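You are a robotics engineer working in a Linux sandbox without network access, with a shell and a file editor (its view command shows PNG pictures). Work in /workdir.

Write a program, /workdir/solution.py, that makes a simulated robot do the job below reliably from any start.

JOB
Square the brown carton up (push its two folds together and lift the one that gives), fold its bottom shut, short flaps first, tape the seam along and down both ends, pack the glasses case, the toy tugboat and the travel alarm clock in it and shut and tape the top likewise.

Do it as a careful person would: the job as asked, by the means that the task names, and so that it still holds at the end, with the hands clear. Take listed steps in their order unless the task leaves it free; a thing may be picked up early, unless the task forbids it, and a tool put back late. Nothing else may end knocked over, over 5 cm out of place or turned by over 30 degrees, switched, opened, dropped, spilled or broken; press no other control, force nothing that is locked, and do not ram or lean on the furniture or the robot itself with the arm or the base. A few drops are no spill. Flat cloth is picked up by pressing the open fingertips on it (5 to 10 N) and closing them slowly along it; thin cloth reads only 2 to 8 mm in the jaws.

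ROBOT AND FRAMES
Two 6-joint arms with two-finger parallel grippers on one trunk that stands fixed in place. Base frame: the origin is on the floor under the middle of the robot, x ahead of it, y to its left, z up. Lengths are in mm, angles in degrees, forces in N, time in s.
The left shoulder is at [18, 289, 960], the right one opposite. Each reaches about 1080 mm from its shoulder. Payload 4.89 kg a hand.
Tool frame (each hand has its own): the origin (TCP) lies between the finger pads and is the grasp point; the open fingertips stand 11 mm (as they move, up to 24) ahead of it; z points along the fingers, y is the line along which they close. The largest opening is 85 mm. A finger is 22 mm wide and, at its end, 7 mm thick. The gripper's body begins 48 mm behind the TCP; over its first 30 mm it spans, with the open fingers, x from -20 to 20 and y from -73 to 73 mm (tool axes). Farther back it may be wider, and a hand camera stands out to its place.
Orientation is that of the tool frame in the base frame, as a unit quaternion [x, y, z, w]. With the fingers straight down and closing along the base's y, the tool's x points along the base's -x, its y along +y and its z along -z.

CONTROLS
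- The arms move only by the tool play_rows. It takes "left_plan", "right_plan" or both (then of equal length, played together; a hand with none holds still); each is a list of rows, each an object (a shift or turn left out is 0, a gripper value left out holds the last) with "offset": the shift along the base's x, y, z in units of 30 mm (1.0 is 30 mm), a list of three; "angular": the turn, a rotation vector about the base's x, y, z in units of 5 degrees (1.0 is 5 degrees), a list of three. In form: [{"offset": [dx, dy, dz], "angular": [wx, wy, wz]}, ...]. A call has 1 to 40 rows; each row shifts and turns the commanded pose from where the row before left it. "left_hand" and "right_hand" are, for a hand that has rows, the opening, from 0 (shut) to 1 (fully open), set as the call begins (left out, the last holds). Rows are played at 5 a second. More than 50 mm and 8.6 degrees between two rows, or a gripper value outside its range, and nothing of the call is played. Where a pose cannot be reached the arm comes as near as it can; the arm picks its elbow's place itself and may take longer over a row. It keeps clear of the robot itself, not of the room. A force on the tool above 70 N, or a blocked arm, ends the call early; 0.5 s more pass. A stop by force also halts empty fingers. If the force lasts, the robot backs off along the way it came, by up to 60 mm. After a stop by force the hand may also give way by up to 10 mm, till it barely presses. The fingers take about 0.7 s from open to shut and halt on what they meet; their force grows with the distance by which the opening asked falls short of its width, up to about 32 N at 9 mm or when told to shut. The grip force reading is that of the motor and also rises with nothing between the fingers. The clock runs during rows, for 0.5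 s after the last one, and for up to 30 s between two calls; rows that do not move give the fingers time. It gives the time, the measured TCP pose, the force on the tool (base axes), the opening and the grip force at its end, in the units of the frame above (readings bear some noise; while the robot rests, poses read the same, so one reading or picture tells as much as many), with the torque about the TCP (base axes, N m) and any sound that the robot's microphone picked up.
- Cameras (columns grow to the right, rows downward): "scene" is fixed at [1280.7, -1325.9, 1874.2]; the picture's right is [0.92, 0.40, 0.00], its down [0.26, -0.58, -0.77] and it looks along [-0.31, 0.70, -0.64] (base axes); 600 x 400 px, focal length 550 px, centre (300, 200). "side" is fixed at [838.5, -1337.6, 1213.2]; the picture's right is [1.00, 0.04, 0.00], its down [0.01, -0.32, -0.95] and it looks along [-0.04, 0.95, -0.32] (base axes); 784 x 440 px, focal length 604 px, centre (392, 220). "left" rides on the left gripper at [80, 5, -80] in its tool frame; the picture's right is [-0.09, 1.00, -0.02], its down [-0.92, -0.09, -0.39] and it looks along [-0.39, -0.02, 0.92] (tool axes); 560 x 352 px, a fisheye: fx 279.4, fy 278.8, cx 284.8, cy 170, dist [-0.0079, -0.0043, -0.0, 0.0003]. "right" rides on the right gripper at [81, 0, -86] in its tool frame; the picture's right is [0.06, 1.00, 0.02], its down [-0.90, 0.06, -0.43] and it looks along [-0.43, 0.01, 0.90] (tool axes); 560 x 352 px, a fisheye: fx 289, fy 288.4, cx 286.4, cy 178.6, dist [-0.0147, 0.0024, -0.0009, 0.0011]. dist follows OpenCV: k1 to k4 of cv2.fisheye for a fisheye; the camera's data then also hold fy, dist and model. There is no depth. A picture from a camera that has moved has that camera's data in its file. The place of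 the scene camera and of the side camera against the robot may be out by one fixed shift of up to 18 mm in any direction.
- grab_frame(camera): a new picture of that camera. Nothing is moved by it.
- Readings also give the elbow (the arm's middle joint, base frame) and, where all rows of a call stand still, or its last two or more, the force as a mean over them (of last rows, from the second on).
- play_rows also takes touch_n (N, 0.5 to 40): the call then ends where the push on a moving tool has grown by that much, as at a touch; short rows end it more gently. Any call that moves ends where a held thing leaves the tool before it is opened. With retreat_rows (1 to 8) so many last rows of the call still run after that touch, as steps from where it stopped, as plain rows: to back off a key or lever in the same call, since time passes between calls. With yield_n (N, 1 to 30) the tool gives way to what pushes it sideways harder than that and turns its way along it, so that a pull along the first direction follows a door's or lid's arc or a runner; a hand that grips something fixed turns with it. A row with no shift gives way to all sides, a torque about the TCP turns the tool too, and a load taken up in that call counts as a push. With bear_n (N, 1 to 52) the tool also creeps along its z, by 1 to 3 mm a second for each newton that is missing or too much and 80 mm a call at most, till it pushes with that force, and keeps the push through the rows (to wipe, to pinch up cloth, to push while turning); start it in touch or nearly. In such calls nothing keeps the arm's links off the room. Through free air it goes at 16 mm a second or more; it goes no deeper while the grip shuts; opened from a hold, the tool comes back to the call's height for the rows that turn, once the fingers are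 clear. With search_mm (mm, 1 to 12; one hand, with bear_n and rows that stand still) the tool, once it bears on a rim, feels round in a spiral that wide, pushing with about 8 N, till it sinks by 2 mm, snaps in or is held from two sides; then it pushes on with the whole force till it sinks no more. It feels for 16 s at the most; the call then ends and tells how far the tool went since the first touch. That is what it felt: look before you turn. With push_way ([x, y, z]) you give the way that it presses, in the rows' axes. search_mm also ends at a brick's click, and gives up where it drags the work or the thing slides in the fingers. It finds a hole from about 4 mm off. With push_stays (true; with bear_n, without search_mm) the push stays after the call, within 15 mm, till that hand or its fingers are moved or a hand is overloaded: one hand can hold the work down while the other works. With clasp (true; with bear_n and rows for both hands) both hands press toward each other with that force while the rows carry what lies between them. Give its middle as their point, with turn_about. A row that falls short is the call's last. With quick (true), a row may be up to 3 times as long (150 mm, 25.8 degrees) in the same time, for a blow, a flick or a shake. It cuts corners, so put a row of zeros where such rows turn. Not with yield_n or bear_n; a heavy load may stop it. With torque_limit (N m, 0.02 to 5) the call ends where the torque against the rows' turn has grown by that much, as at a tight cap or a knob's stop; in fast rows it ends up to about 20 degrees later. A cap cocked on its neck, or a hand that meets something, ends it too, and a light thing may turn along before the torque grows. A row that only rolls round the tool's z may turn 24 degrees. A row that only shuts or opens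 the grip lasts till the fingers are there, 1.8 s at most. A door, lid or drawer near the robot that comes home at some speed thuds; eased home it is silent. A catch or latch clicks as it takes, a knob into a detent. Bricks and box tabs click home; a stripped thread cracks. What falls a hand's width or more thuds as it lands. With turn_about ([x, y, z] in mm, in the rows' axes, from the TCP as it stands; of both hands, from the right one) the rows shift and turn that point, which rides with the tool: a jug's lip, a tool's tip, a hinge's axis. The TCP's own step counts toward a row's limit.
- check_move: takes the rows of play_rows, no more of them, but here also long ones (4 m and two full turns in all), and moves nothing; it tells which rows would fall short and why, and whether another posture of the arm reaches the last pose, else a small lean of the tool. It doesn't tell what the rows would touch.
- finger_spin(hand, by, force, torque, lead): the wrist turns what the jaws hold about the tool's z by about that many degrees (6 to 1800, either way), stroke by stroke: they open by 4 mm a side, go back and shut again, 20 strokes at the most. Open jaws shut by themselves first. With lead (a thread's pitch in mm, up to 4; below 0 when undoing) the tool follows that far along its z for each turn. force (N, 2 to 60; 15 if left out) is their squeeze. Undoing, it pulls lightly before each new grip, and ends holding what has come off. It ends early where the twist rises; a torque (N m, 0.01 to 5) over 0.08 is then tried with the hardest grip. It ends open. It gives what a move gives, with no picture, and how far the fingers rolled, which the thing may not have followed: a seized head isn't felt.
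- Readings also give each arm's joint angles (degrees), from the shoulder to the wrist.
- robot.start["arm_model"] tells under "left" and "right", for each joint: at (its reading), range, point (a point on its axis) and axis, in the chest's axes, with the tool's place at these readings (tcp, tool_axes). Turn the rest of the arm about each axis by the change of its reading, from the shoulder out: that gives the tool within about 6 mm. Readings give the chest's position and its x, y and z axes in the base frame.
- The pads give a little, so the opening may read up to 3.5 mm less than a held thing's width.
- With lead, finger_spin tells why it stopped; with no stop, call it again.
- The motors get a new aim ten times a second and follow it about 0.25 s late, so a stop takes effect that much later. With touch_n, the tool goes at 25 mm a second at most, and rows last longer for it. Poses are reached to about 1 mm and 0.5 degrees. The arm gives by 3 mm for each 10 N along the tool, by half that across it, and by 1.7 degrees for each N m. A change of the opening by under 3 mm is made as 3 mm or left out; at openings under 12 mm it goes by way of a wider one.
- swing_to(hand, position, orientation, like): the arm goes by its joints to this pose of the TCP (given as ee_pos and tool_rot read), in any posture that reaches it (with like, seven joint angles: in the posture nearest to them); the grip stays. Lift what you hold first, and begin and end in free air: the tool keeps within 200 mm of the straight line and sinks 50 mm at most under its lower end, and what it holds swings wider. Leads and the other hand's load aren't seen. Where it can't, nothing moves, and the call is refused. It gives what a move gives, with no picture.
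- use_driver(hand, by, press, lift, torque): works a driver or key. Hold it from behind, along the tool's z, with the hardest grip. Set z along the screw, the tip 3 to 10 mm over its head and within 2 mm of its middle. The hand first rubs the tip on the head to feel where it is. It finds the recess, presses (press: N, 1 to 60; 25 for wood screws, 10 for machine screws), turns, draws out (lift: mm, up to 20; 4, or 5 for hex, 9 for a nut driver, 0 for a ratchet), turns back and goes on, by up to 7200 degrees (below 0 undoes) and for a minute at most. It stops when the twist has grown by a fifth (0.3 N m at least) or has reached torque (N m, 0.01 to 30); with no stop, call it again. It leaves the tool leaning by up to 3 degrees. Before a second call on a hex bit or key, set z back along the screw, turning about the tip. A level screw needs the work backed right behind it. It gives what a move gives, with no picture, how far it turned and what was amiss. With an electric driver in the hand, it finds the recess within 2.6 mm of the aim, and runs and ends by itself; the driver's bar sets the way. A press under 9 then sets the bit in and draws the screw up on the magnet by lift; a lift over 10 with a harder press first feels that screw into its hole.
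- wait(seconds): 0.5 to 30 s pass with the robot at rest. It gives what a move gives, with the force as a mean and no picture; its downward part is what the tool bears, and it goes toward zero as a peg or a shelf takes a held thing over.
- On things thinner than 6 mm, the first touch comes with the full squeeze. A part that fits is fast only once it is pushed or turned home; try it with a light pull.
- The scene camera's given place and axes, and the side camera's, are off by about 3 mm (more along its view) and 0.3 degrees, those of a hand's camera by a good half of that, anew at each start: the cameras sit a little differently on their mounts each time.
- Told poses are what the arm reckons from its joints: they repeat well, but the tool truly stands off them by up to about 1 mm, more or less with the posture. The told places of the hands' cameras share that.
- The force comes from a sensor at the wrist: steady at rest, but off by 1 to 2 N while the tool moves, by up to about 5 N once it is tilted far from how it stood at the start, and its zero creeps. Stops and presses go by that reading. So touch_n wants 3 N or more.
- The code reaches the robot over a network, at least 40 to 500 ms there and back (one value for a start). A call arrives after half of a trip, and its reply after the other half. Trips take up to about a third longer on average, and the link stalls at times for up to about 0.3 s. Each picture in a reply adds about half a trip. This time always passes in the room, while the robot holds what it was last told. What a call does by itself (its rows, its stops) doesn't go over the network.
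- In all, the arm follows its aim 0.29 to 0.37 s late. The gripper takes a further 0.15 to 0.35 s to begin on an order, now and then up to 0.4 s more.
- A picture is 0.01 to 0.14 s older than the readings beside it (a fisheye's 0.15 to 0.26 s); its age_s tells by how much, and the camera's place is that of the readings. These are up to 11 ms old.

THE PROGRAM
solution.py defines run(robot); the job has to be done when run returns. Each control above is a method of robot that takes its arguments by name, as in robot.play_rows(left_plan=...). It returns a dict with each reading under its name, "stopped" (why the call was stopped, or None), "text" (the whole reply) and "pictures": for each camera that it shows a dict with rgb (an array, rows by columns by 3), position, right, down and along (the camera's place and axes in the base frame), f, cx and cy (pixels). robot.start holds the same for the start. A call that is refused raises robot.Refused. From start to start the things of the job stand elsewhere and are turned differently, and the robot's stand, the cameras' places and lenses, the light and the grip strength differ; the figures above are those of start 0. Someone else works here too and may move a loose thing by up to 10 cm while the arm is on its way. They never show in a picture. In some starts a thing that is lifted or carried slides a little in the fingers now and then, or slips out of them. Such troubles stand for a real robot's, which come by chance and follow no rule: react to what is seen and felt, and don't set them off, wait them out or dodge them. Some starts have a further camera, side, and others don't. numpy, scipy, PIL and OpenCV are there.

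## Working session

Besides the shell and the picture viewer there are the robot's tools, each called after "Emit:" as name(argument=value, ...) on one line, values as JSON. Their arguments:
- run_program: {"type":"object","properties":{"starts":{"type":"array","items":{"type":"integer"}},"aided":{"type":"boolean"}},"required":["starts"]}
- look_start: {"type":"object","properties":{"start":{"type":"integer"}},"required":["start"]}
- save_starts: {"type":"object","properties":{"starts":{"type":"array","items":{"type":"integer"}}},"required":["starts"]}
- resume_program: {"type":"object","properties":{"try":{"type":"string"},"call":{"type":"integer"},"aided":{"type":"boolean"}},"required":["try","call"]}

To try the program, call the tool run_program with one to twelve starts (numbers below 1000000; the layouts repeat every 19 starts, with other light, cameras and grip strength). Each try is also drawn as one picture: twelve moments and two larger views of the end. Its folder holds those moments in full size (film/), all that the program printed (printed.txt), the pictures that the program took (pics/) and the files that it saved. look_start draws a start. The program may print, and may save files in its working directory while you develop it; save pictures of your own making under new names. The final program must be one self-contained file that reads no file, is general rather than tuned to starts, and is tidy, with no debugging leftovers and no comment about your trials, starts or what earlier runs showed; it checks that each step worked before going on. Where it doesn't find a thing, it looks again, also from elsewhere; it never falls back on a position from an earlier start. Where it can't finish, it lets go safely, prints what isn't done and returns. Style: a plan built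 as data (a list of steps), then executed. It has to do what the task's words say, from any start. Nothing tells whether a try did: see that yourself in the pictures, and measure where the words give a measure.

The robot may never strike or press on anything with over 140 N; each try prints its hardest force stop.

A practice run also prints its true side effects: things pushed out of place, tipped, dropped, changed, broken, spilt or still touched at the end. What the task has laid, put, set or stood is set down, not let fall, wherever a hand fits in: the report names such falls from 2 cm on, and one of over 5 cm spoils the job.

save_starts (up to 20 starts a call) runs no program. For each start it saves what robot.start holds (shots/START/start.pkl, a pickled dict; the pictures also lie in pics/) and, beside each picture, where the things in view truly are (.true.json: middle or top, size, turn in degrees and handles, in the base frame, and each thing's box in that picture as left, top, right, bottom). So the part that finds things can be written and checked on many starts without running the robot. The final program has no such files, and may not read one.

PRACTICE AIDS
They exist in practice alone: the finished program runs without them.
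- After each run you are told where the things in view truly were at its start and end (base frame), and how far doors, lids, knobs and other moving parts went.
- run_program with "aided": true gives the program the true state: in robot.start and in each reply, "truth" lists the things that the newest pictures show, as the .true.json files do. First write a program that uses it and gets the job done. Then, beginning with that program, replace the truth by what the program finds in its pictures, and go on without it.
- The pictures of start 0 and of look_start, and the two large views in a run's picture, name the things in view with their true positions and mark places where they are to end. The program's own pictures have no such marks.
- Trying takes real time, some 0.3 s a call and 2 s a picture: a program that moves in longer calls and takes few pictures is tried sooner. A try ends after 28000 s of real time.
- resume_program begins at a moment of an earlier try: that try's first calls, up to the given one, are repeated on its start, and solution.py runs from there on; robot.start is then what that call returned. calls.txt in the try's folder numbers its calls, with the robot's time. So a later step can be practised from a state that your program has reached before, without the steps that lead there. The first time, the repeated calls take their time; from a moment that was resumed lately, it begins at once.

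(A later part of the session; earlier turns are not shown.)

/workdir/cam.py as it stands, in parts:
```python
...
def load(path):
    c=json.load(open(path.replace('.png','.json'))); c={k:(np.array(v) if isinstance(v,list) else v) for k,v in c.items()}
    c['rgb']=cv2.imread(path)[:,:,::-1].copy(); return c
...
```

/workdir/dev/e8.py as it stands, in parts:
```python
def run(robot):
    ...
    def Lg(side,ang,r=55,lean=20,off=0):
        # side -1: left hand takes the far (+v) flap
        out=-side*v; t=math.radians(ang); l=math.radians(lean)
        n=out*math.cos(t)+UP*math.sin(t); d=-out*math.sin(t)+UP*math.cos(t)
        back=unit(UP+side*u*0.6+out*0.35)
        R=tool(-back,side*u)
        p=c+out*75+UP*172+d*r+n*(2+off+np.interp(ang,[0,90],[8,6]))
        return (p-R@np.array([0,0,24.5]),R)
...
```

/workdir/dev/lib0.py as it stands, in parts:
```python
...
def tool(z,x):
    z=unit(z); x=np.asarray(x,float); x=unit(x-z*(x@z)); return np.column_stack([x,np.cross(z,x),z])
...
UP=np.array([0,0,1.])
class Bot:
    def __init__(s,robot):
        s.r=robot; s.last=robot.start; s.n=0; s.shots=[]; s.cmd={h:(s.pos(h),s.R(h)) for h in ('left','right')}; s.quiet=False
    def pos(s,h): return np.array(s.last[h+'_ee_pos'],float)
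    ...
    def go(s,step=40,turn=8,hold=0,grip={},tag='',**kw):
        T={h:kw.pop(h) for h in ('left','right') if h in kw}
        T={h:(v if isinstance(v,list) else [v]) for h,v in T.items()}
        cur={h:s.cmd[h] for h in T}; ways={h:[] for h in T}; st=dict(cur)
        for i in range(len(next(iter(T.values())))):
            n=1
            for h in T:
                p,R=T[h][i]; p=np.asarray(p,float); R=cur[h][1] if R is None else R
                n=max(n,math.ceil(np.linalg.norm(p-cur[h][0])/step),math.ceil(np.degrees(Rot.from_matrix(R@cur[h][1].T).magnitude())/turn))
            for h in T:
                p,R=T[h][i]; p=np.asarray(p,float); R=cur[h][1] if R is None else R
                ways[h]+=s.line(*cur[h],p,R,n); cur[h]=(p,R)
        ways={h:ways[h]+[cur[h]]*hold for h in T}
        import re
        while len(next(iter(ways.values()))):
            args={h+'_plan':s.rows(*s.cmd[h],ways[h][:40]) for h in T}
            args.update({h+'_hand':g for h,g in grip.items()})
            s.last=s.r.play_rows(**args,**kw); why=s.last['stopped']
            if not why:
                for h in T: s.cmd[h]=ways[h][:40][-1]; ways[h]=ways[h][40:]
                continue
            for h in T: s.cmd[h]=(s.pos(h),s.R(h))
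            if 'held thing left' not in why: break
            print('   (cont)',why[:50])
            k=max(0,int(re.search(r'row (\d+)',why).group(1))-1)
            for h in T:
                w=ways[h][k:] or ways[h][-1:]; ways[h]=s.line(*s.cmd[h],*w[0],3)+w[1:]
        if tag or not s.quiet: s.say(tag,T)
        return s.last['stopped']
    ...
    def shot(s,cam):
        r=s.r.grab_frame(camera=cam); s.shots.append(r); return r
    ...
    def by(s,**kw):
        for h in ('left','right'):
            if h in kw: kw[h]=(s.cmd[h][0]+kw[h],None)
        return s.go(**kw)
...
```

Emit:
resume_program(try="011_start4", call=34, aided=true)

```text
start 4: the program ran to its end; ended at 117 s after 32 calls; force stops 0; side effects: none; picture: runs/013_start4/film.png
truly, at the start (base frame, mm): brown carton middle [577.0, -6.0, 718.0], turned -94.0 degrees; glasses case middle [895.0, 138.0, 732.0], turned -50.0 degrees; brown carton inside top [535.0, -3.0, 794.0], turned -94.0 degrees; toy tugboat middle [861.0, 45.0, 738.0], turned 64.0 degrees; travel alarm clock middle [800.0, 132.0, 743.0], turned -133.0 degrees; leaflet middle [807.0, -292.0, 848.0], turned -126.0 degrees; brown carton back top flap middle [652.0, -161.0, 727.0], turned to 0.0 degrees (shut 90.0, open 0.0); brown carton back wall middle [566.0, -155.0, 727.0], turned to 178.0 degrees (shut 90.0, open 0.0); brown carton back bottom flap middle [480.0, -149.0, 727.0], turned to 0.0 degrees (shut 90.0, open 0.0); brown carton front top flap middle [663.0, -12.0, 718.0], turned to 0.0 degrees (shut 90.0, open 0.0); red tape gun middle [358.0, -361.0, 745.0], turned -52.0 degrees; brown carton left top flap middle [661.0, 23.0, 724.0], turned to 0.0 degrees (shut 90.0, open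 0.0); brown carton left wall middle [579.0, 29.0, 724.0], turned to 2.0 degrees (shut 90.0, open 0.0); brown carton front bottom flap middle [490.0, 0.0, 718.0], turned to 0.0 degrees (shut 90.0, open 0.0)
truly, at the end (base frame, mm): brown carton middle [502.0, -5.0, 840.0], turned -94.0 degrees; glasses case middle [895.0, 138.0, 732.0], turned -50.0 degrees; brown carton inside top [578.0, -11.0, 882.0], turned -94.0 degrees; toy tugboat middle [861.0, 45.0, 738.0], turned 64.0 degrees; travel alarm clock middle [800.0, 132.0, 743.0], turned -133.0 degrees; brown carton right bottom flap middle [570.0, -122.0, 922.0], turned to -0.0 degrees (shut 90.0, open 0.0); brown carton left bottom flap middle [587.0, 101.0, 922.0], turned to -0.0 degrees (shut 90.0, open 0.0); brown carton front bottom flap middle [502.0, -5.0, 926.0], turned to 0.2 degrees (shut 90.0, open 0.0); brown carton back bottom flap middle [655.0, -16.0, 926.0], turned to 0.0 degrees (shut 90.0, open 0.0); brown carton right wall middle [570.0, -122.0, 840.0], turned to 90.0 degrees (shut 90.0, open 0.0); brown carton left wall middle [587.0, 101.0, 840.0], turned to 90.0 degrees (shut 90.0, open 0.0); brown carton back wall middle [655.0, -16.0, 840.0], turned to 90.0 degrees (shut 90.0, open 0.0); brown carton right top flap middle [570.0, -122.0, 757.0], turned to -0.0 degrees (shut 90.0, open 0.0); brown carton left top flap middle [587.0, 101.0, 757.0], turned to 0.0 degrees (shut 90.0, open 0.0)
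truly, parts that move: brown carton back top flap turns from 90 (shut) to 0 (open) degrees: 0 at the start, 0 to 1.1 on the way, 1.1 at the end; brown carton back wall turns from 90 (shut) to 0 (open) degrees: 178 at the start, 45 to 178 on the way, 90 at the end; brown carton back bottom flap turns from 90 (shut) to 0 (open) degrees: 0 at the start, 0 to 0 on the way, 0 at the end; brown carton front top flap turns from 90 (shut) to 0 (open) degrees: 0 at the start, 0 to 0.1 on the way, 0.1 at the end; brown carton left top flap turns from 90 (shut) to 0 (open) degrees: 0 at the start, 0 to 0 on the way, 0 at the end; brown carton left wall turns from 90 (shut) to 0 (open) degrees: 2 at the start, 2 to 135 on the way, 90 at the end; brown carton front bottom flap turns from 90 (shut) to 0 (open) degrees: 0 at the start, 0 to 0.2 on the way, 0.2 at the end; brown carton left bottom flap turns from 90 (shut) to 0 (open) degrees: 0 at the start, 0 to 0 on the way, -0 at the end
0 rbf=-0 rtf=-0 rw=90 [[502.0, -5.0, 840.0], -94.0, 90]
back t=74.9 l p[593.3, 190.3, 993.6] F[-1.9, 1.3, -0.8] M[-0.19, -0.22, 0.21] o0.0 | r p[565.0, -213.6, 993.8] F[-5.2, 1.0, 2.1] M[-0.3, -0.39, -0.64] o0.0 
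     bbf=0 btf=1 bw=90 fbf=0 lbf=-0 ltf=0 lw=90 rbf=-0 rtf=-0 rw=90 [[502.0, -5.0, 840.0], -94.0, 90]
 t=76.3 l p[596.2, 231.4, 1093.5] F[-1.7, 1.5, -0.7] M[-0.17, -0.2, 0.19] o0.0 | r p[562.6, -253.5, 1093.3] F[-5.3, 1.1, 1.8] M[-0.29, -0.41, -0.66] o0.0 
     bbf=0 bw=90 fbf=0 lbf=-0 ltf=0 lw=90 rbf=-0 rtf=-0 rw=90 [[502.0, -5.0, 840.0], -94.0, 90]
 t=78.8 l p[671.8, 158.2, 1084.5] F[-2.2, 1.8, -0.1] M[-0.11, -0.22, 0.31] o0.0 | r p[471.6, -163.6, 1083.2] F[-6.3, 0.4, 2.3] M[-0.29, -0.33, -0.84] o0.0 
     bbf=0 btf=1 bw=90 fbf=0 ftf=0 lbf=-0 ltf=0 lw=90 rbf=-0 rtf=-0 rw=90 [[502.0, -5.0, 840.0], -94.0, 90]
30 t=82.4 l p[615.2, 162.6, 1077.8] F[-2.2, 2.0, -0.2] M[-0.12, -0.2, 0.3] o0.0 | r p[527.7, -168.5, 1075.5] F[-6.9, 0.6, 2.2] M[-0.28, -0.37, -0.92] o0.0 
     bbf=0 btf=1 bw=90 fbf=0 ftf=0 lbf=-0 ltf=0 lw=90 rbf=-0 rtf=-0 rw=90 [[502.0, -5.0, 840.0], -94.0, 90]
60 t=84.7 l p[593.2, 164.4, 1062.3] F[-1.8, 1.8, 0.3] M[-0.06, -0.2, 0.28] o0.0 | r p[549.0, -169.1, 1060.6] F[-6.5, 0.2, 2.3] M[-0.27, -0.35, -0.85] o0.0 
     bbf=0 btf=1 bw=90 fbf=0 ftf=0 lbf=-0 ltf=0 lw=90 rbf=-0 rtf=-0 rw=90 [[502.0, -5.0, 840.0], -94.0, 90]
90 t=86.9 l p[582.4, 165.1, 1038.0] F[-1.2, 1.8, 0.7] M[-0.02, -0.15, 0.21] o0.0 | r p[560.5, -170.2, 1036.5] F[-6.7, 0.3, 2.4] M[-0.29, -0.34, -0.88] o0.0 
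     bbf=0 btf=1 bw=90 fbf=0 ftf=0 lbf=-0 ltf=0 lw=90 rbf=-0 rtf=-0 rw=90 [[502.0, -5.0, 840.0], -94.0, 90]
97 t=89.1 l p[581.5, 165.0, 1032.1] F[-2.3, 2.1, 0.3] M[-0.09, -0.23, 0.35] o0.0 | r p[560.9, -170.2, 1030.1] F[-6.7, -0.2, 2.1] M[-0.25, -0.35, -0.86] o0.0 
     bbf=0 btf=1 bw=90 fbf=0 ftf=0 lbf=-0 ltf=0 lw=90 rbf=-0 rtf=-0 rw=90 [[502.0, -5.0, 840.0], -94.0, 90]
back t=94.2 l p[633.2, 161.6, 1080.9] F[-2.0, 1.7, 0.0] M[-0.1, -0.19, 0.27] o0.0 | r p[510.1, -166.8, 1079.5] F[-6.3, 0.4, 1.9] M[-0.23, -0.35, -0.83] o0.0 
     bbf=0 btf=1 bw=90 fbf=0 ftf=0 lbf=-0 ltf=0 lw=90 rbf=-0 rtf=-0 rw=90 [[502.0, -5.0, 840.0], -94.0, 90]
 t=95.6 l p[636.7, 221.7, 1181.6] F[-2.2, 2.1, 0.3] M[-0.09, -0.2, 0.3] o0.0 | r p[505.1, -226.7, 1179.6] F[-6.6, 0.5, 1.5] M[-0.18, -0.37, -0.87] o0.0 
     bbf=0 bw=90 fbf=0 lbf=-0 ltf=0 lw=90 rbf=-0 rtf=-0 rw=90 [[502.0, -5.0, 840.0], -94.0, 90]
     bbf=0 bw=90 fbf=0 lbf=-0 ltf=0 lw=90 rbf=-0 rtf=-0 rw=90 [[502.0, -5.0, 840.0], -94.0, 90]
```

```bash
cd /workdir && python3 - <<'E'
s=open('dev/lib0.py').read()
s=s.replace("s.r=robot; s.last=robot.start; s.n=0;","s.r=robot; s.start=robot.start; s.last=robot.wait(seconds=0.5); s.n=0;")
open('dev/lib0.py','w').write(s)
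E
head -30 runs/013_start4/printed.txt | cut -c1-250; sed -i '/for n,t in T.items(): print/d' dev/e8.py; cat dev/lib0.py dev/e8.py > solution.py
```

```text
brown carton {'centre': [502.0, -5.0, 840.0], 'size': [220.0, 96.0, 4.0], 'yaw': -94.0, 'tilt': 90, 'foot_top_z': [792.0, 888.0]}
glasses case {'centre': [895.0, 138.0, 732.0], 'size': [140.0, 52.0, 32.0], 'yaw': -50.0, 'tilt': 0, 'foot_top_z': [716.0, 748.0]}
brown carton inside {'top': [578.0, -11.0, 882.0], 'size': [208.0, 138.0], 'yaw': -94.0}
toy tugboat {'centre': [861.0, 45.0, 738.0], 'size': [92.0, 42.0, 44.0], 'yaw': 64.0, 'tilt': 0, 'foot_top_z': [716.0, 760.0]}
travel alarm clock {'centre': [800.0, 132.0, 743.0], 'size': [56.0, 30.0, 54.0], 'yaw': -133.0, 'tilt': 0, 'foot_top_z': [716.0, 770.0]}
brown carton right bottom flap {'centre': [570.0, -122.0, 922.0], 'handles': [[546.0, -120.0, 952.0]], 'moves': 'turns', 'axis': [-1.0, 0.07, 0.0], 'pivot': [570.0, -122.0, 884.0], 'now': -0.0, 'shut_open': [90.0, 0.0]}
brown carton left bottom flap {'centre': [587.0, 101.0, 922.0], 'handles': [[611.0, 99.0, 952.0]], 'moves': 'turns', 'axis': [1.0, -0.07, 0.0], 'pivot': [587.0, 101.0, 884.0], 'now': -0.0, 'shut_open': [90.0, 0.0]}
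brown carton right wall {'centre': [570.0, -122.0, 840.0], 'moves': 'turns', 'axis': [0.0, 0.0, 1.0], 'pivot': [495.0, -115.0, 840.0], 'now': 90.0, 'shut_open': [90.0, 0.0]}
brown carton left wall {'centre': [587.0, 101.0, 840.0], 'moves': 'turns', 'axis': [0.0, 0.0, 1.0], 'pivot': [661.0, 94.0, 840.0], 'now': 90.0, 'shut_open': [90.0, 0.0]}
brown carton back bottom flap {'centre': [655.0, -16.0, 926.0], 'handles': [[652.0, -52.0, 956.0]], 'moves': 'turns', 'axis': [-0.07, -1.0, 0.0], 'pivot': [655.0, -16.0, 888.0], 'now': 0.0, 'shut_open': [90.0, 0.0]}
brown carton front bottom flap {'centre': [502.0, -5.0, 926.0], 'handles': [[505.0, 31.0, 956.0]], 'moves': 'turns', 'axis': [0.07, 1.0, 0.0], 'pivot': [502.0, -5.0, 888.0], 'now': 0.2, 'shut_open': [90.0, 0.0]}
brown carton right top flap {'centre': [570.0, -122.0, 757.0], 'handles': [[570.0, -122.0, 728.0]], 'moves': 'turns', 'axis': [1.0, -0.07, 0.0], 'pivot': [570.0, -122.0, 796.0], 'now': -0.0, 'shut_open': [90.0, 0.0]}
brown carton left top flap {'centre': [587.0, 101.0, 757.0], 'handles': [[587.0, 101.0, 728.0]], 'moves': 'turns', 'axis': [-1.0, 0.07, 0.0], 'pivot': [587.0, 101.0, 796.0], 'now': 0.0, 'shut_open': [90.0, 0.0]}
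brown carton back wall {'centre': [655.0, -16.0, 840.0], 'moves': 'turns', 'axis': [0.0, 0.0, 1.0], 'pivot': [645.0, -126.0, 840.0], 'now': 90.0, 'shut_open': [90.0, 0.0]}
leaflet {'centre': [807.0, -292.0, 848.0], 'size': [420.0, 193.0, 265.0], 'yaw': -126.0, 'tilt': 0, 'foot_top_z': [716.0, 981.0]}
brown carton back top flap {'centre': [654.0, -16.0, 753.0], 'handles': [[654.0, -16.0, 724.0]], 'moves': 'turns', 'axis': [0.07, 1.0, 0.0], 'pivot': [655.0, -16.0, 792.0], 'now': 1.1, 'shut_open': [90.0, 0.0]}
 t=62.7 l p[593.3, 185.4, 976.1] F[-1.4, 1.9, 0.1] M[-0.11, -0.15, 0.18] o0.0 | r p[566.4, -208.0, 976.2] F[-5.6, 0.7, 2.1] M[-0.3, -0.44, -0.67] o0.0 
30 t=63.8 l p[592.9, 179.6, 976.3] F[-1.4, 1.9, 0.1] M[-0.13, -0.17, 0.17] o0.0 | r p[566.7, -202.1, 976.5] F[-5.1, 0.4, 1.9] M[-0.24, -0.42, -0.64] o0.0 
     bbf=0 btf=1 bw=90 fbf=0 ftf=0 lbf=-0 ltf=0 lw=90 rbf=-0 rtf=-0 rw=90 [[502.0, -5.0, 840.0], -94.0, 90]
60 t=65.4 l p[591.5, 171.5, 970.1] F[-1.3, 1.6, -0.2] M[-0.14, -0.16, 0.19] o0.0 | r p[566.7, -197.7, 973.2] F[-5.5, 0.5, 1.8] M[-0.24, -0.44, -0.66] o0.0 
     bbf=0 btf=1 bw=90 fbf=0 ftf=0 lbf=-0 ltf=0 lw=90 rbf=-0 rtf=-0 rw=90 [[502.0, -5.0, 840.0], -94.0, 90]
90 t=66.6 l p[591.5, 171.6, 970.2] F[-1.5, 1.4, -0.1] M[-0.13, -0.17, 0.2] o0.0 | r p[566.0, -195.5, 969.9] F[-5.4, 0.4, 2.2] M[-0.27, -0.4, -0.66] o0.0 
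     bbf=0 btf=1 bw=90 fbf=0 ftf=0 lbf=-0 ltf=0 lw=90 rbf=-0 rtf=-0 rw=90 [[502.0, -5.0, 840.0], -94.0, 90]
115 t=68.8 l p[591.6, 172.3, 948.1] F[-1.7, 1.6, -0.1] M[-0.12, -0.18, 0.21] o0.0 | r p[566.5, -196.1, 948.7] F[-5.6, 0.9, 2.2] M[-0.32, -0.43, -0.69] o0.0 
     bbf=0 btf=1 bw=90 fbf=0 ftf=0 lbf=-0 ltf=0 lw=90 rbf=-0 rtf=-0 rw=90 [[502.0, -5.0, 840.0], -94.0, 90]
135 t=71.0 l p[593.0, 182.6, 931.9] F[-1.8, 1.5, 0.5] M[-0.03, -0.19, 0.21] o0.0 | r p[566.2, -206.2, 932.4] F[-5.3, 1.3, 2.2] M[-0.35, -0.41, -0.66] o0.0 
     bbf=0 btf=1 bw=90 fbf=0 ftf=0 lbf=-0 ltf=0 lw=90 rbf=-0 rtf=-0 rw=90 [[502.0, -5.0, 840.0], -94.0, 90]
back t=74.9 l p[593.3, 190.3, 993.6] F[-1.9, 1.3, -0.8] M[-0.19, -0.22, 0.21] o0.0 | r p[565.0, -213.6, 993.8] F[-5.2, 1.0, 2.1] M[-0.3, -0.39, -0.64] o0.0 
     bbf=0 btf=1 bw=90 fbf=0 lbf=-0 ltf=0 lw=90 rbf=-0 rtf=-0 rw=90 [[502.0, -5.0, 840.0], -94.0, 90]
 t=76.3 l p[596.2, 231.4, 1093.5] F[-1.7, 1.5, -0.7] M[-0.17, -0.2, 0.19] o0.0 | r p[562.6, -253.5, 1093.3] F[-5.3, 1.1, 1.8] M[-0.29, -0.41, -0.66] o0.0 
```

Emit:
resume_program(try="011_start4", call=34, aided=true)

```text
start 4: the program ran to its end; ended at 118 s after 33 calls; force stops 0; side effects: none; picture: runs/014_start4/film.png
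truly, at the start (base frame, mm): brown carton middle [577.0, -6.0, 718.0], turned -94.0 degrees; glasses case middle [895.0, 138.0, 732.0], turned -50.0 degrees; brown carton inside top [535.0, -3.0, 794.0], turned -94.0 degrees; toy tugboat middle [861.0, 45.0, 738.0], turned 64.0 degrees; travel alarm clock middle [800.0, 132.0, 743.0], turned -133.0 degrees; leaflet middle [807.0, -292.0, 848.0], turned -126.0 degrees; brown carton back top flap middle [652.0, -161.0, 727.0], turned to 0.0 degrees (shut 90.0, open 0.0); brown carton back wall middle [566.0, -155.0, 727.0], turned to 178.0 degrees (shut 90.0, open 0.0); brown carton back bottom flap middle [480.0, -149.0, 727.0], turned to 0.0 degrees (shut 90.0, open 0.0); brown carton front top flap middle [663.0, -12.0, 718.0], turned to 0.0 degrees (shut 90.0, open 0.0); red tape gun middle [358.0, -361.0, 745.0], turned -52.0 degrees; brown carton left top flap middle [661.0, 23.0, 724.0], turned to 0.0 degrees (shut 90.0, open 0.0); brown carton left wall middle [579.0, 29.0, 724.0], turned to 2.0 degrees (shut 90.0, open 0.0); brown carton front bottom flap middle [490.0, 0.0, 718.0], turned to 0.0 degrees (shut 90.0, open 0.0)
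truly, at the end (base frame, mm): brown carton middle [502.0, -5.0, 840.0], turned -94.0 degrees; glasses case middle [895.0, 138.0, 732.0], turned -50.0 degrees; brown carton inside top [578.0, -11.0, 882.0], turned -94.0 degrees; toy tugboat middle [861.0, 45.0, 738.0], turned 64.0 degrees; travel alarm clock middle [800.0, 132.0, 743.0], turned -133.0 degrees; brown carton right bottom flap middle [570.0, -122.0, 922.0], turned to -0.0 degrees (shut 90.0, open 0.0); brown carton left bottom flap middle [587.0, 101.0, 922.0], turned to -0.0 degrees (shut 90.0, open 0.0); brown carton front bottom flap middle [502.0, -5.0, 926.0], turned to 0.2 degrees (shut 90.0, open 0.0); brown carton back bottom flap middle [655.0, -16.0, 926.0], turned to 0.0 degrees (shut 90.0, open 0.0); brown carton right wall middle [570.0, -122.0, 840.0], turned to 90.0 degrees (shut 90.0, open 0.0); brown carton left wall middle [587.0, 101.0, 840.0], turned to 90.0 degrees (shut 90.0, open 0.0); brown carton back wall middle [655.0, -16.0, 840.0], turned to 90.0 degrees (shut 90.0, open 0.0); brown carton right top flap middle [570.0, -122.0, 757.0], turned to -0.0 degrees (shut 90.0, open 0.0); brown carton left top flap middle [587.0, 101.0, 757.0], turned to 0.0 degrees (shut 90.0, open 0.0)
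truly, parts that move: brown carton back top flap turns from 90 (shut) to 0 (open) degrees: 0 at the start, 0 to 1.1 on the way, 1.1 at the end; brown carton back wall turns from 90 (shut) to 0 (open) degrees: 178 at the start, 90 to 178 on the way, 90 at the end; brown carton back bottom flap turns from 90 (shut) to 0 (open) degrees: 0 at the start, 0 to 0 on the way, 0 at the end; brown carton front top flap turns from 90 (shut) to 0 (open) degrees: 0 at the start, 0 to 0.1 on the way, 0.1 at the end; brown carton left top flap turns from 90 (shut) to 0 (open) degrees: 0 at the start, 0 to 0 on the way, 0 at the end; brown carton left wall turns from 90 (shut) to 0 (open) degrees: 2 at the start, 2 to 90 on the way, 90 at the end; brown carton front bottom flap turns from 90 (shut) to 0 (open) degrees: 0 at the start, 0 to 0.2 on the way, 0.2 at the end; brown carton right bottom flap turns from 90 (shut) to 0 (open) degrees: -0 at the start, -0 to -0 on the way, -0 at the end
=90 rbf=-0 rtf=-0 rw=90 [[502.0, -5.0, 840.0], -94.0, 90]
back t=76.0 l p[593.2, 190.9, 993.4] F[-1.9, 1.5, -0.2] M[-0.13, -0.2, 0.22] o0.0 | r p[565.2, -213.7, 993.7] F[-5.6, 1.2, 1.4] M[-0.25, -0.43, -0.7] o0.0 
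     bbf=0 btf=1 bw=90 fbf=0 lbf=-0 ltf=0 lw=90 rbf=-0 rtf=-0 rw=90 [[502.0, -5.0, 840.0], -94.0, 90]
 t=77.4 l p[595.3, 231.0, 1093.6] F[-1.5, 1.2, -0.4] M[-0.15, -0.19, 0.17] o0.0 | r p[562.4, -253.6, 1094.0] F[-5.3, 1.0, 1.4] M[-0.24, -0.41, -0.66] o0.0 
     bbf=0 bw=90 fbf=0 lbf=-0 ltf=0 lw=90 rbf=-0 rtf=-0 rw=90 [[502.0, -5.0, 840.0], -94.0, 90]
 t=79.9 l p[672.0, 158.7, 1084.3] F[-1.8, 1.9, 0.1] M[-0.11, -0.2, 0.25] o0.0 | r p[471.7, -164.4, 1083.0] F[-6.4, 0.2, 2.6] M[-0.3, -0.32, -0.83] o0.0 
     bbf=0 btf=1 bw=90 fbf=0 ftf=0 lbf=-0 ltf=0 lw=90 rbf=-0 rtf=-0 rw=90 [[502.0, -5.0, 840.0], -94.0, 90]
30 t=83.6 l p[615.0, 162.6, 1077.9] F[-1.2, 1.8, -0.1] M[-0.1, -0.14, 0.19] o0.0 | r p[528.1, -167.9, 1075.8] F[-6.9, 0.7, 2.4] M[-0.31, -0.38, -0.91] o0.0 
     bbf=0 btf=1 bw=90 fbf=0 ftf=0 lbf=-0 ltf=0 lw=90 rbf=-0 rtf=-0 rw=90 [[502.0, -5.0, 840.0], -94.0, 90]
60 t=85.8 l p[593.2, 164.5, 1062.4] F[-1.8, 1.6, 0.3] M[-0.05, -0.19, 0.26] o0.0 | r p[549.3, -169.0, 1060.9] F[-6.8, 0.3, 2.5] M[-0.32, -0.36, -0.89] o0.0 
     bbf=0 btf=1 bw=90 fbf=0 ftf=0 lbf=-0 ltf=0 lw=90 rbf=-0 rtf=-0 rw=90 [[502.0, -5.0, 840.0], -94.0, 90]
90 t=88.0 l p[582.1, 164.6, 1038.1] F[-2.0, 1.7, 0.7] M[0.01, -0.21, 0.29] o0.0 | r p[560.7, -169.8, 1036.3] F[-6.6, 0.2, 2.4] M[-0.28, -0.35, -0.86] o0.0 
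     bbf=0 btf=1 bw=90 fbf=0 ftf=0 lbf=-0 ltf=0 lw=90 rbf=-0 rtf=-0 rw=90 [[502.0, -5.0, 840.0], -94.0, 90]
97 t=90.2 l p[581.0, 164.4, 1032.0] F[-1.7, 2.1, 0.5] M[-0.06, -0.2, 0.25] o0.0 | r p[561.8, -170.3, 1030.4] F[-6.6, 0.3, 2.5] M[-0.31, -0.33, -0.85] o0.0 
     bbf=0 btf=1 bw=90 fbf=0 ftf=0 lbf=-0 ltf=0 lw=90 rbf=-0 rtf=-0 rw=90 [[502.0, -5.0, 840.0], -94.0, 90]
back t=95.3 l p[632.8, 161.1, 1081.0] F[-2.2, 2.1, -0.1] M[-0.16, -0.22, 0.3] o0.0 | r p[510.0, -166.5, 1079.4] F[-6.4, 0.2, 2.0] M[-0.22, -0.34, -0.83] o0.0 
     bbf=0 btf=1 bw=90 fbf=0 ftf=0 lbf=-0 ltf=0 lw=90 rbf=-0 rtf=-0 rw=90 [[502.0, -5.0, 840.0], -94.0, 90]
 t=96.7 l p[637.3, 221.5, 1181.7] F[-2.2, 1.7, -0.4] M[-0.13, -0.2, 0.31] o0.0 | r p[505.5, -226.8, 1180.1] F[-6.7, 0.8, 1.7] M[-0.25, -0.36, -0.9] o0.0 
     bbf=0 bw=90 fbf=0 lbf=-0 ltf=0 lw=90 rbf=-0 rtf=-0 rw=90 [[502.0, -5.0, 840.0], -94.0, 90]
     bbf=0 bw=90 fbf=0 lbf=-0 ltf=0 lw=90 rbf=-0 rtf=-0 rw=90 [[502.0, -5.0, 840.0], -94.0, 90]
```

```bash
cd /workdir && cat > dev/e9.py <<'E'
def run(robot):
    b=Bot(robot); b.quiet=False
    c=np.array([578.,-11,716]); a=math.radians(-94); u=np.array([math.cos(a),math.sin(a),0]); v=np.cross(UP,u)
    def S(side,ang,r=55,lean=20,off=0):
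        out=side*u; t=math.radians(ang); l=math.radians(lean)
        n=out*math.cos(t)+UP*math.sin(t); d=-out*math.sin(t)+UP*math.cos(t)
        R=tool(-(out*math.sin(l)+UP*math.cos(l)),out)
        p=c+out*110+UP*169+d*r+n*(2+off)
        return (p-R@np.array([np.interp(ang+lean,[60,120],[-11,11]),0,24.5]),R)
    print(S(-1,0,off=40)[0],S(1,0,off=40)[0])
    b.go(left=S(-1,0,off=40),right=S(1,0,off=40),grip={'left':0,'right':0},hold=2)
    print(b.last['text'])
    r=robot.check_move(left_plan=[{'offset':list(u*0.5)}]*4,right_plan=[{'offset':list(-u*0.5)}]*4); print(r['text'])
    r=robot.check_move(left_plan=[{'offset':list(u*0.5)}]*4); print(r['text'])
    b.shot('scene'); b.shot('side')
E
cat dev/lib0.py dev/e9.py > solution.py
```

```text
(no output)
```

Emit:
resume_program(try="011_start4", call=34, aided=true)

```text
start 4: the program ran to its end; ended at 64 s after 6 calls; force stops 0; side effects: none; picture: runs/015_start4/film.png
truly, at the start (base frame, mm): brown carton middle [577.0, -6.0, 718.0], turned -94.0 degrees; glasses case middle [895.0, 138.0, 732.0], turned -50.0 degrees; brown carton inside top [535.0, -3.0, 794.0], turned -94.0 degrees; toy tugboat middle [861.0, 45.0, 738.0], turned 64.0 degrees; travel alarm clock middle [800.0, 132.0, 743.0], turned -133.0 degrees; leaflet middle [807.0, -292.0, 848.0], turned -126.0 degrees; brown carton back top flap middle [652.0, -161.0, 727.0], turned to 0.0 degrees (shut 90.0, open 0.0); brown carton back wall middle [566.0, -155.0, 727.0], turned to 178.0 degrees (shut 90.0, open 0.0); brown carton back bottom flap middle [480.0, -149.0, 727.0], turned to 0.0 degrees (shut 90.0, open 0.0); brown carton front top flap middle [663.0, -12.0, 718.0], turned to 0.0 degrees (shut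 90.0, open 0.0); red tape gun middle [358.0, -361.0, 745.0], turned -52.0 degrees; brown carton left top flap middle [661.0, 23.0, 724.0], turned to 0.0 degrees (shut 90.0, open 0.0); brown carton left wall middle [579.0, 29.0, 724.0], turned to 2.0 degrees (shut 90.0, open 0.0); brown carton front bottom flap middle [490.0, 0.0, 718.0], turned to 0.0 degrees (shut 90.0, open 0.0)
truly, at the end (base frame, mm): brown carton middle [502.0, -5.0, 840.0], turned -94.0 degrees; glasses case middle [895.0, 138.0, 732.0], turned -50.0 degrees; brown carton inside top [578.0, -11.0, 882.0], turned -94.0 degrees; toy tugboat middle [861.0, 45.0, 738.0], turned 64.0 degrees; travel alarm clock middle [800.0, 132.0, 743.0], turned -133.0 degrees; brown carton left bottom flap middle [587.0, 101.0, 922.0], turned to -0.0 degrees (shut 90.0, open 0.0); brown carton right bottom flap middle [570.0, -122.0, 922.0], turned to -0.0 degrees (shut 90.0, open 0.0); brown carton left wall middle [587.0, 101.0, 840.0], turned to 90.0 degrees (shut 90.0, open 0.0); brown carton right wall middle [570.0, -122.0, 840.0], turned to 90.0 degrees (shut 90.0, open 0.0); brown carton back bottom flap middle [655.0, -16.0, 926.0], turned to 0.0 degrees (shut 90.0, open 0.0); brown carton front bottom flap middle [502.0, -5.0, 926.0], turned to 0.2 degrees (shut 90.0, open 0.0); brown carton left top flap middle [587.0, 101.0, 757.0], turned to 0.0 degrees (shut 90.0, open 0.0); brown carton right top flap middle [570.0, -122.0, 757.0], turned to -0.0 degrees (shut 90.0, open 0.0); brown carton back wall middle [655.0, -16.0, 840.0], turned to 90.0 degrees (shut 90.0, open 0.0); leaflet middle [807.0, -292.0, 848.0], turned -126.0 degrees; brown carton back top flap middle [654.0, -16.0, 753.0],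 turned to 1.1 degrees (shut 90.0, open 0.0)
truly, parts that move: brown carton back top flap turns from 90 (shut) to 0 (open) degrees: 0 at the start, 0 to 1.1 on the way, 1.1 at the end; brown carton back wall turns from 90 (shut) to 0 (open) degrees: 178 at the start, 90 to 178 on the way, 90 at the end; brown carton back bottom flap turns from 90 (shut) to 0 (open) degrees: 0 at the start, 0 to 0 on the way, 0 at the end; brown carton front top flap turns from 90 (shut) to 0 (open) degrees: 0 at the start, 0 to 0 on the way, 0 at the end; brown carton left top flap turns from 90 (shut) to 0 (open) degrees: 0 at the start, 0 to 0 on the way, 0 at the end; brown carton left wall turns from 90 (shut) to 0 (open) degrees: 2 at the start, 2 to 90 on the way, 90 at the end; brown carton front bottom flap turns from 90 (shut) to 0 (open) degrees: 0 at the start, 0 to 0.2 on the way, 0.2 at the end; brown carton right bottom flap turns from 90 (shut) to 0 (open) degrees: -0 at the start, -0 to -0 on the way, -0 at the end
[589.90855401 159.30025647 959.26024763] [ 566.09144599 -181.30025647  959.26024763]
 t=63.6 l p[594.0, 185.8, 975.7] F[-1.1, 1.5, 0.4] M[-0.06, -0.14, 0.14] o0.0 | r p[566.0, -207.8, 977.2] F[-5.1, 0.8, 2.1] M[-0.28, -0.4, -0.64] o0.0 
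time: 63.6
left_ee_pos: [594.0, 185.8, 975.7]
left_tool_rot: [0.894, 0.091, -0.05, 0.436]
left_contact_force: [-1.1, 1.5, 0.4]
left_moment: [-0.06, -0.14, 0.14]
left_opening: 0.0
left_gripper_force: 30.3
left_joint angles: [-9.8, 14.0, 0.0, 111.0, 111.7, 39.1, 175.4]
left_elbow: [162.9, 431.1, 1372.0]
left hand out of reach, approached as far as the arm can: row 10 (row 10: joint 6 at its end (1 is at the shoulder); short by 3.0 mm and 4.0 degrees)
right_ee_pos: [566.0, -207.8, 977.2]
right_tool_rot: [0.885, -0.115, -0.016, -0.45]
right_contact_force: [-5.1, 0.8, 2.1]
right_moment: [-0.28, -0.4, -0.64]
right_opening: 0.0
right_gripper_force: 22.1
right_joint angles: [-13.8, 8.3, 0.0, 119.5, 116.6, 37.2, 175.5]
right_elbow: [121.0, -427.9, 1381.1]
right hand out of reach, approached as far as the arm can: row 10 (row 10: joint 6 at its end (1 is at the shoulder); short by 3.0 mm and 7.0 degrees)
left joints allow a turn about the tool's z of: [350.0, 0.0]
right joints allow a turn about the tool's z of: [0.0, -350.0]
chest position: [-0.1, -0.1, 960.1]
chest axes: [[1.0, 0.0, 0.0], [0.0, 1.0, 0.0001], [0.0, -0.0001, 1.0]]
hardest press of base, trunk or arm so far: 47 N
left hand would fall short: row 1, 2, 3, 4 (row 1: joint 6 at its end (1 is at the shoulder); short by 9.0 mm and 1.0 degrees; another posture of the arm reaches the last pose)
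right hand would fall short: row 1, 2, 3, 4 (row 1: joint 6 at its end (1 is at the shoulder); short by 9.0 mm and 1.0 degrees; another posture of the arm reaches the last pose)
left hand would fall short: row 1, 2, 3, 4 (row 1: joint 6 at its end (1 is at the shoulder); short by 9.0 mm and 1.0 degrees; another posture of the arm reaches the last pose)
```

```bash
cd /workdir && cat runs/015_start4/printed.txt | cut -c1-900; ls runs/015_start4/pics | tail -5
```

```text
[589.90855401 159.30025647 959.26024763] [ 566.09144599 -181.30025647  959.26024763]
 t=63.6 l p[594.0, 185.8, 975.7] F[-1.1, 1.5, 0.4] M[-0.06, -0.14, 0.14] o0.0 | r p[566.0, -207.8, 977.2] F[-5.1, 0.8, 2.1] M[-0.28, -0.4, -0.64] o0.0 
time: 63.6
left_ee_pos: [594.0, 185.8, 975.7]
left_tool_rot: [0.894, 0.091, -0.05, 0.436]
left_contact_force: [-1.1, 1.5, 0.4]
left_moment: [-0.06, -0.14, 0.14]
left_opening: 0.0
left_gripper_force: 30.3
left_joint angles: [-9.8, 14.0, 0.0, 111.0, 111.7, 39.1, 175.4]
left_elbow: [162.9, 431.1, 1372.0]
left hand out of reach, approached as far as the arm can: row 10 (row 10: joint 6 at its end (1 is at the shoulder); short by 3.0 mm and 4.0 degrees)
right_ee_pos: [566.0, -207.8, 977.2]
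right_tool_rot: [0.885, -0.115, -0.016, -0.45]
right_contact_force: [-5.1, 0.8, 2.1]
right_moment: [-0.28, -0.4, -0.64]
right_opening: 0.0
right_gripper_force: 22.1
right_joint angles: [-13.8, 8.3, 0.0, 119.5, 116.6, 37.2, 175.5]
right_elbow: [121.0, -427.9, 1381.1]
right hand out of reach, approached as far as the arm can: row 10 (row 10: joint 6 at its end (1 is at the shoulder); short by 3.0 mm and 7.0 degrees)
left joints allow a turn about the tool's z of: [350.0, 0.0]
right joints allow a turn about the tool's z of: [0.0, -350.0]
chest position: [-0.1, -0.1, 960.1]
chest axes: [[1.0, 0.0, 0.0], [0.0, 1.0, 0.0001], [0.0, -0.0001, 1.0]]
hardest press of base, trunk or arm so far: 47 N
left hand would fall short: row 1, 2, 3, 4 (row 1: joint 6 at its end (1 is at the shoulder); short by 9.0 mm and 1.0 degrees; another posture of the arm reaches the last pose)
right hand would fall short: row 1, 2, 3, 4 (row 1: joint 6 at its end (1 is at the shoulder); short by 9.0 mm and 1.0 degrees; another posture of the arm reaches the last pose)
left hand would fall short: row 1, 2, 3, 4 (row 1: joint 6 at its end (1 is at the shoulder); short by 9.0 mm and 1.0 degrees; another posture of the arm reaches the last pose)
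045_scene.png
050_scene.json
050_scene.png
051_side.json
051_side.png
```

```bash
cd /workdir
cat > dev/kin.py <<'E'
MIRROR = {'left': -1, 'right': 1}
LIMITS = np.array([[-170, 170], [-95, 112], [2, 164], [-66, 273], [-170, 170], [-175, 175]], float)
UPPER, FORE, OFFSET, LINK, HAND = 425.0, 392.2, 134.0, 100.0, 242.0


def shoulder(hand):
    return np.array([60.0, -420.0 * MIRROR[hand], 960.0])


def skeleton(hand, q):
    """Joint centres and axes of an arm for joint angles q (..., 6)."""
    m, t = MIRROR[hand], np.radians(np.asarray(q, float))[..., None]
    q1, q2, q3, q4, q5, q6 = (t[..., k, :] for k in range(6))
    f = np.cos(q1) * [1, 0, 0] + np.sin(m * q1) * [0, 1, 0]
    n = m * np.cross(UP, f)
    elbow = shoulder(hand) + UPPER * (np.sin(q2) * f + np.cos(q2) * UP)
    wrist = elbow + FORE * (np.sin(q2 + q3) * f + np.cos(q2 + q3) * UP)
    pitch = q2 + q3 - q4
    a = np.cos(pitch) * f - np.sin(pitch) * UP
    z = -(np.sin(pitch) * f + np.cos(pitch) * UP) * np.sin(q5) + n * np.cos(q5)
    x = -a * np.cos(q6) - np.cross(z, a) * np.sin(m * q6)
    hub = wrist + OFFSET * n + LINK * a
    return dict(n=n, elbow=elbow, wrist=wrist, hub=hub, p=hub + HAND * z, R=np.stack([x, np.cross(z, x), z], -1))


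def forward(hand, q):
    s = skeleton(hand, q)
    return s['p'], s['R']


def inverse(hand, p, R, flip=False):
    """Joint angles for tool poses (elbow up); NaN where a pose is too far."""
    m, x, z = MIRROR[hand], R[..., 0], R[..., 2]
    d = p - HAND * z - shoulder(hand)
    with np.errstate(invalid='ignore', divide='ignore'):
        r = np.sqrt(d[..., 0] ** 2 + d[..., 1] ** 2 - OFFSET ** 2)
        heading = np.arctan2(d[..., 1], d[..., 0]) - np.arctan2(m * OFFSET, r)
        f = np.stack([np.cos(heading), np.sin(heading), 0 * heading], -1)
        sign = -1 if flip else 1
        q5 = sign * np.arccos(np.clip(m * (np.cross(UP, f) * z).sum(-1), -1, 1))
        pitch = np.arctan2(-sign * (z * f).sum(-1), -sign * z[..., 2])
        a = np.cos(pitch)[..., None] * f - np.sin(pitch)[..., None] * UP
        r, h = r - LINK * np.cos(pitch), d[..., 2] + LINK * np.sin(pitch)
        q3 = np.arccos((r ** 2 + h ** 2 - UPPER ** 2 - FORE ** 2) / (2 * UPPER * FORE))
        q2 = np.arctan2(r, h) - np.arctan2(FORE * np.sin(q3), UPPER + FORE * np.cos(q3))
        q6 = m * np.arctan2((np.cross(x, a) * z).sum(-1), -(a * x).sum(-1))
        q = np.degrees(np.stack([m * heading, q2, q3, q2 + q3 - pitch, q5, q6], -1))
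        q[..., 3] = (q[..., 3] + 76) % 360 - 76
    return q
E
cat > /tmp/t.py <<'E'
exec(open('/workdir/dev/lib0.py').read()); exec(open('/workdir/dev/kin.py').read())
import glob
np.set_printoptions(precision=1,suppress=True)
for f in sorted(glob.glob('/workdir/shots/*/start.pkl'))[:14]:
    s=pickle.load(open(f,'rb'))
    for h in('left','right'):
        q=np.delete(s[h+'_joint angles'],2); p,R=forward(h,q); R0=Rot.from_quat(s[h+'_tool_rot']).as_matrix()
        print(p-s[h+'_ee_pos'],round(np.degrees(Rot.from_matrix(R@R0.T).magnitude()),1),np.abs(inverse(h,np.array(s[h+'_ee_pos']),R0)-q).max().round(1),end=' | ')
    print(s['chest position'])
for h,q,p,r in(('left',[-9.8,14,111,111.7,39.1,175.4],[594.0, 185.8, 975.7],[0.894, 0.091, -0.05, 0.436]),('right',[-13.8,8.3,119.5,116.6,37.2,175.5],[566.0, -207.8, 977.2],[0.885, -0.115, -0.016, -0.45])):
    print(forward(h,q)[0]-p,inverse(h,np.array(p),Rot.from_quat(r).as_matrix()))
q=np.array([10,20,100,30,-50,40.]); print(inverse('left',*forward('left',q),flip=True))
print(s['arm_model']['right'])
E
python3 /tmp/t.py
```

```text
[ 0.2 -0.2 -0.6] 0.1 0.1 | [ 0.1 -0.  -0.3] 0.0 0.0 | [0.1, 0.1, 959.9]
[ 0.2  0.1 -0.4] 0.2 0.1 | [-0.1  0.2 -0. ] 0.0 0.0 | [0.0, 0.0, 960.0]
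[ 0.2 -0.8 -0.2] 0.0 0.1 | [-0.  -0.5 -0.3] 0.1 0.1 | [0.0, 0.0, 960.0]
[ 0.2  0.3 -0.4] 0.1 0.1 | [-0.  -0.1 -0.5] 0.1 0.1 | [0.0, -0.1, 960.1]
[ 0.3  0.2 -0.2] 0.1 0.2 | [0.2 0.5 0.5] 0.1 0.1 | [0.0, -0.2, 960.0]
[ 0.1 -0.1  0.1] 0.1 0.1 | [ 0.4 -0.4  0.1] 0.0 0.1 | [-0.0, -0.1, 960.0]
[-0.1 -0.6 -0.1] 0.0 0.1 | [-0.5  0.1 -0.2] 0.0 0.1 | [-0.1, 0.1, 960.1]
[0.2 0.1 0.3] 0.1 0.1 | [-0.1 -0.1 -0.6] 0.1 0.1 | [0.3, -0.0, 960.3]
[-0.2 -0.6 -0.4] 0.0 0.1 | [ 0.1 -0.   0.2] 0.0 0.0 | [-0.2, -0.1, 959.9]
[ 0.4  0.2 -0.3] 0.0 0.1 | [0.  0.2 0.4] 0.0 0.1 | [0.1, 0.1, 960.1]
[-0.  -0.2 -0.1] 0.0 0.0 | [ 0.3 -0.9  0.2] 0.1 0.1 | [-0.1, -0.1, 960.1]
[ 0.5  0.5 -0.1] 0.1 0.1 | [ 0.2  0.3 -0.4] 0.1 0.1 | [0.0, 0.1, 959.9]
[0.4 0.3 0.6] 0.2 0.1 | [0.6 0.  0.3] 0.1 0.1 | [0.0, 0.0, 960.0]
[ 0.1 -0.6  0.2] 0.0 0.1 | [ 0.2  0.2 -0.7] 0.1 0.1 | [-0.1, -0.1, 960.0]
[-0.  -0.1  0.2] [ -9.8  14.  111.  111.8  39.2 175.5]
[ 0.1 -0.   0. ] [-13.8   8.3 119.5 116.6  37.3 175.5]
[ 10.  20. 100.  30. -50.  40.]
{'at': [-2.31, -4.84, 0.0, 107.26, 102.28, 90.04, -2.3], 'range': [[-170.0, 170.0], [-95.0, 112.0], [0.0, 0.0], [2.0, 164.0], [-66.0, 273.0], [-170.0, 170.0], [-175.0, 175.0]], 'point': [[60.0, -420.0, 0.0], [65.6, -282.1, 0.0], [65.6, -282.1, 0.0], [24.4, -411.6, 423.5], [406.9, -427.0, 339.2], [412.1, -300.1, 339.2], [511.7, -304.2, 238.9]], 'axis': [[0.0, 0.0, 1.0], [0.0403, 0.9992, 0.0], [0.0, 0.0, 0.0], [0.0403, 0.9992, 0.0], [-0.0403, -0.9992, 0.0], [-0.9992, 0.0403, 0.0024], [-0.0024, -0.0007, -1.0]], 'slides': [False, False, False, False, False, False, False], 'tcp': [511.4, -304.3, 96.9], 'tool_axes': [[-1.0, 0.0001, 0.0024], [0.0001, 1.0, -0.0007], [-0.0024, -0.0007, -1.0]]}
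```

```bash
cd /workdir && cat >> dev/lib0.py <<'E'

def _q(s,h): return np.delete(np.array(s.last[h+'_joint angles'],float),2)
def _jgo(s,grip={},tag='',flip=False,**T):
    Q={}
    for h,(p,R) in T.items():
        q=inverse(h,np.asarray(p,float),R,flip); Q[h]=(s.q(h),q)
        if not (np.all(q>LIMITS[:,0])&np.all(q<LIMITS[:,1])): print('UNREACHABLE',h,q); raise SystemExit
    n=max(int(np.abs(b-a).max()/6)+1 for a,b in Q.values())
    W={h:[forward(h,a+(b-a)*k/n) for k in range(1,n)]+[T[h]] for h,(a,b) in Q.items()}
    return s.go(grip=grip,tag=tag,hold=2,step=48,turn=8.4,**W)
Bot.q=_q; Bot.jgo=_jgo
E
python3 - <<'E'
s=open('/workdir/dev/lib0.py').read()
s=s.replace("            if not why:\n","            for l in s.last['text'].split('\\n'):\n                if 'out of reach' in l: print('!!!',l[:200])\n            if not why:\n",1)
open('/workdir/dev/lib0.py','w').write(s)
s=open('/workdir/dev/e8.py').read()
s=s.replace("b.go(left=S(-1,0,off=40),right=S(1,0,off=40),grip={'left':0,'right':0},hold=2)","b.by(left=UP*60-u*40,right=UP*60+u*40); b.jgo(left=S(-1,0,off=90),right=S(1,0,off=90),grip={'left':0,'right':0})").replace('*110+UP*169','*112+UP*168').replace('out*75+UP*172','out*76.75+UP*172')
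open('/workdir/dev/e8.py','w').write(s)
E
cat > mk.sh <<'E'
#!/bin/bash
cd /workdir/dev; cat lib0.py kin.py "$@" > ../solution.py
E
chmod +x mk.sh; ./mk.sh e8.py
```

```text
(no output)
```

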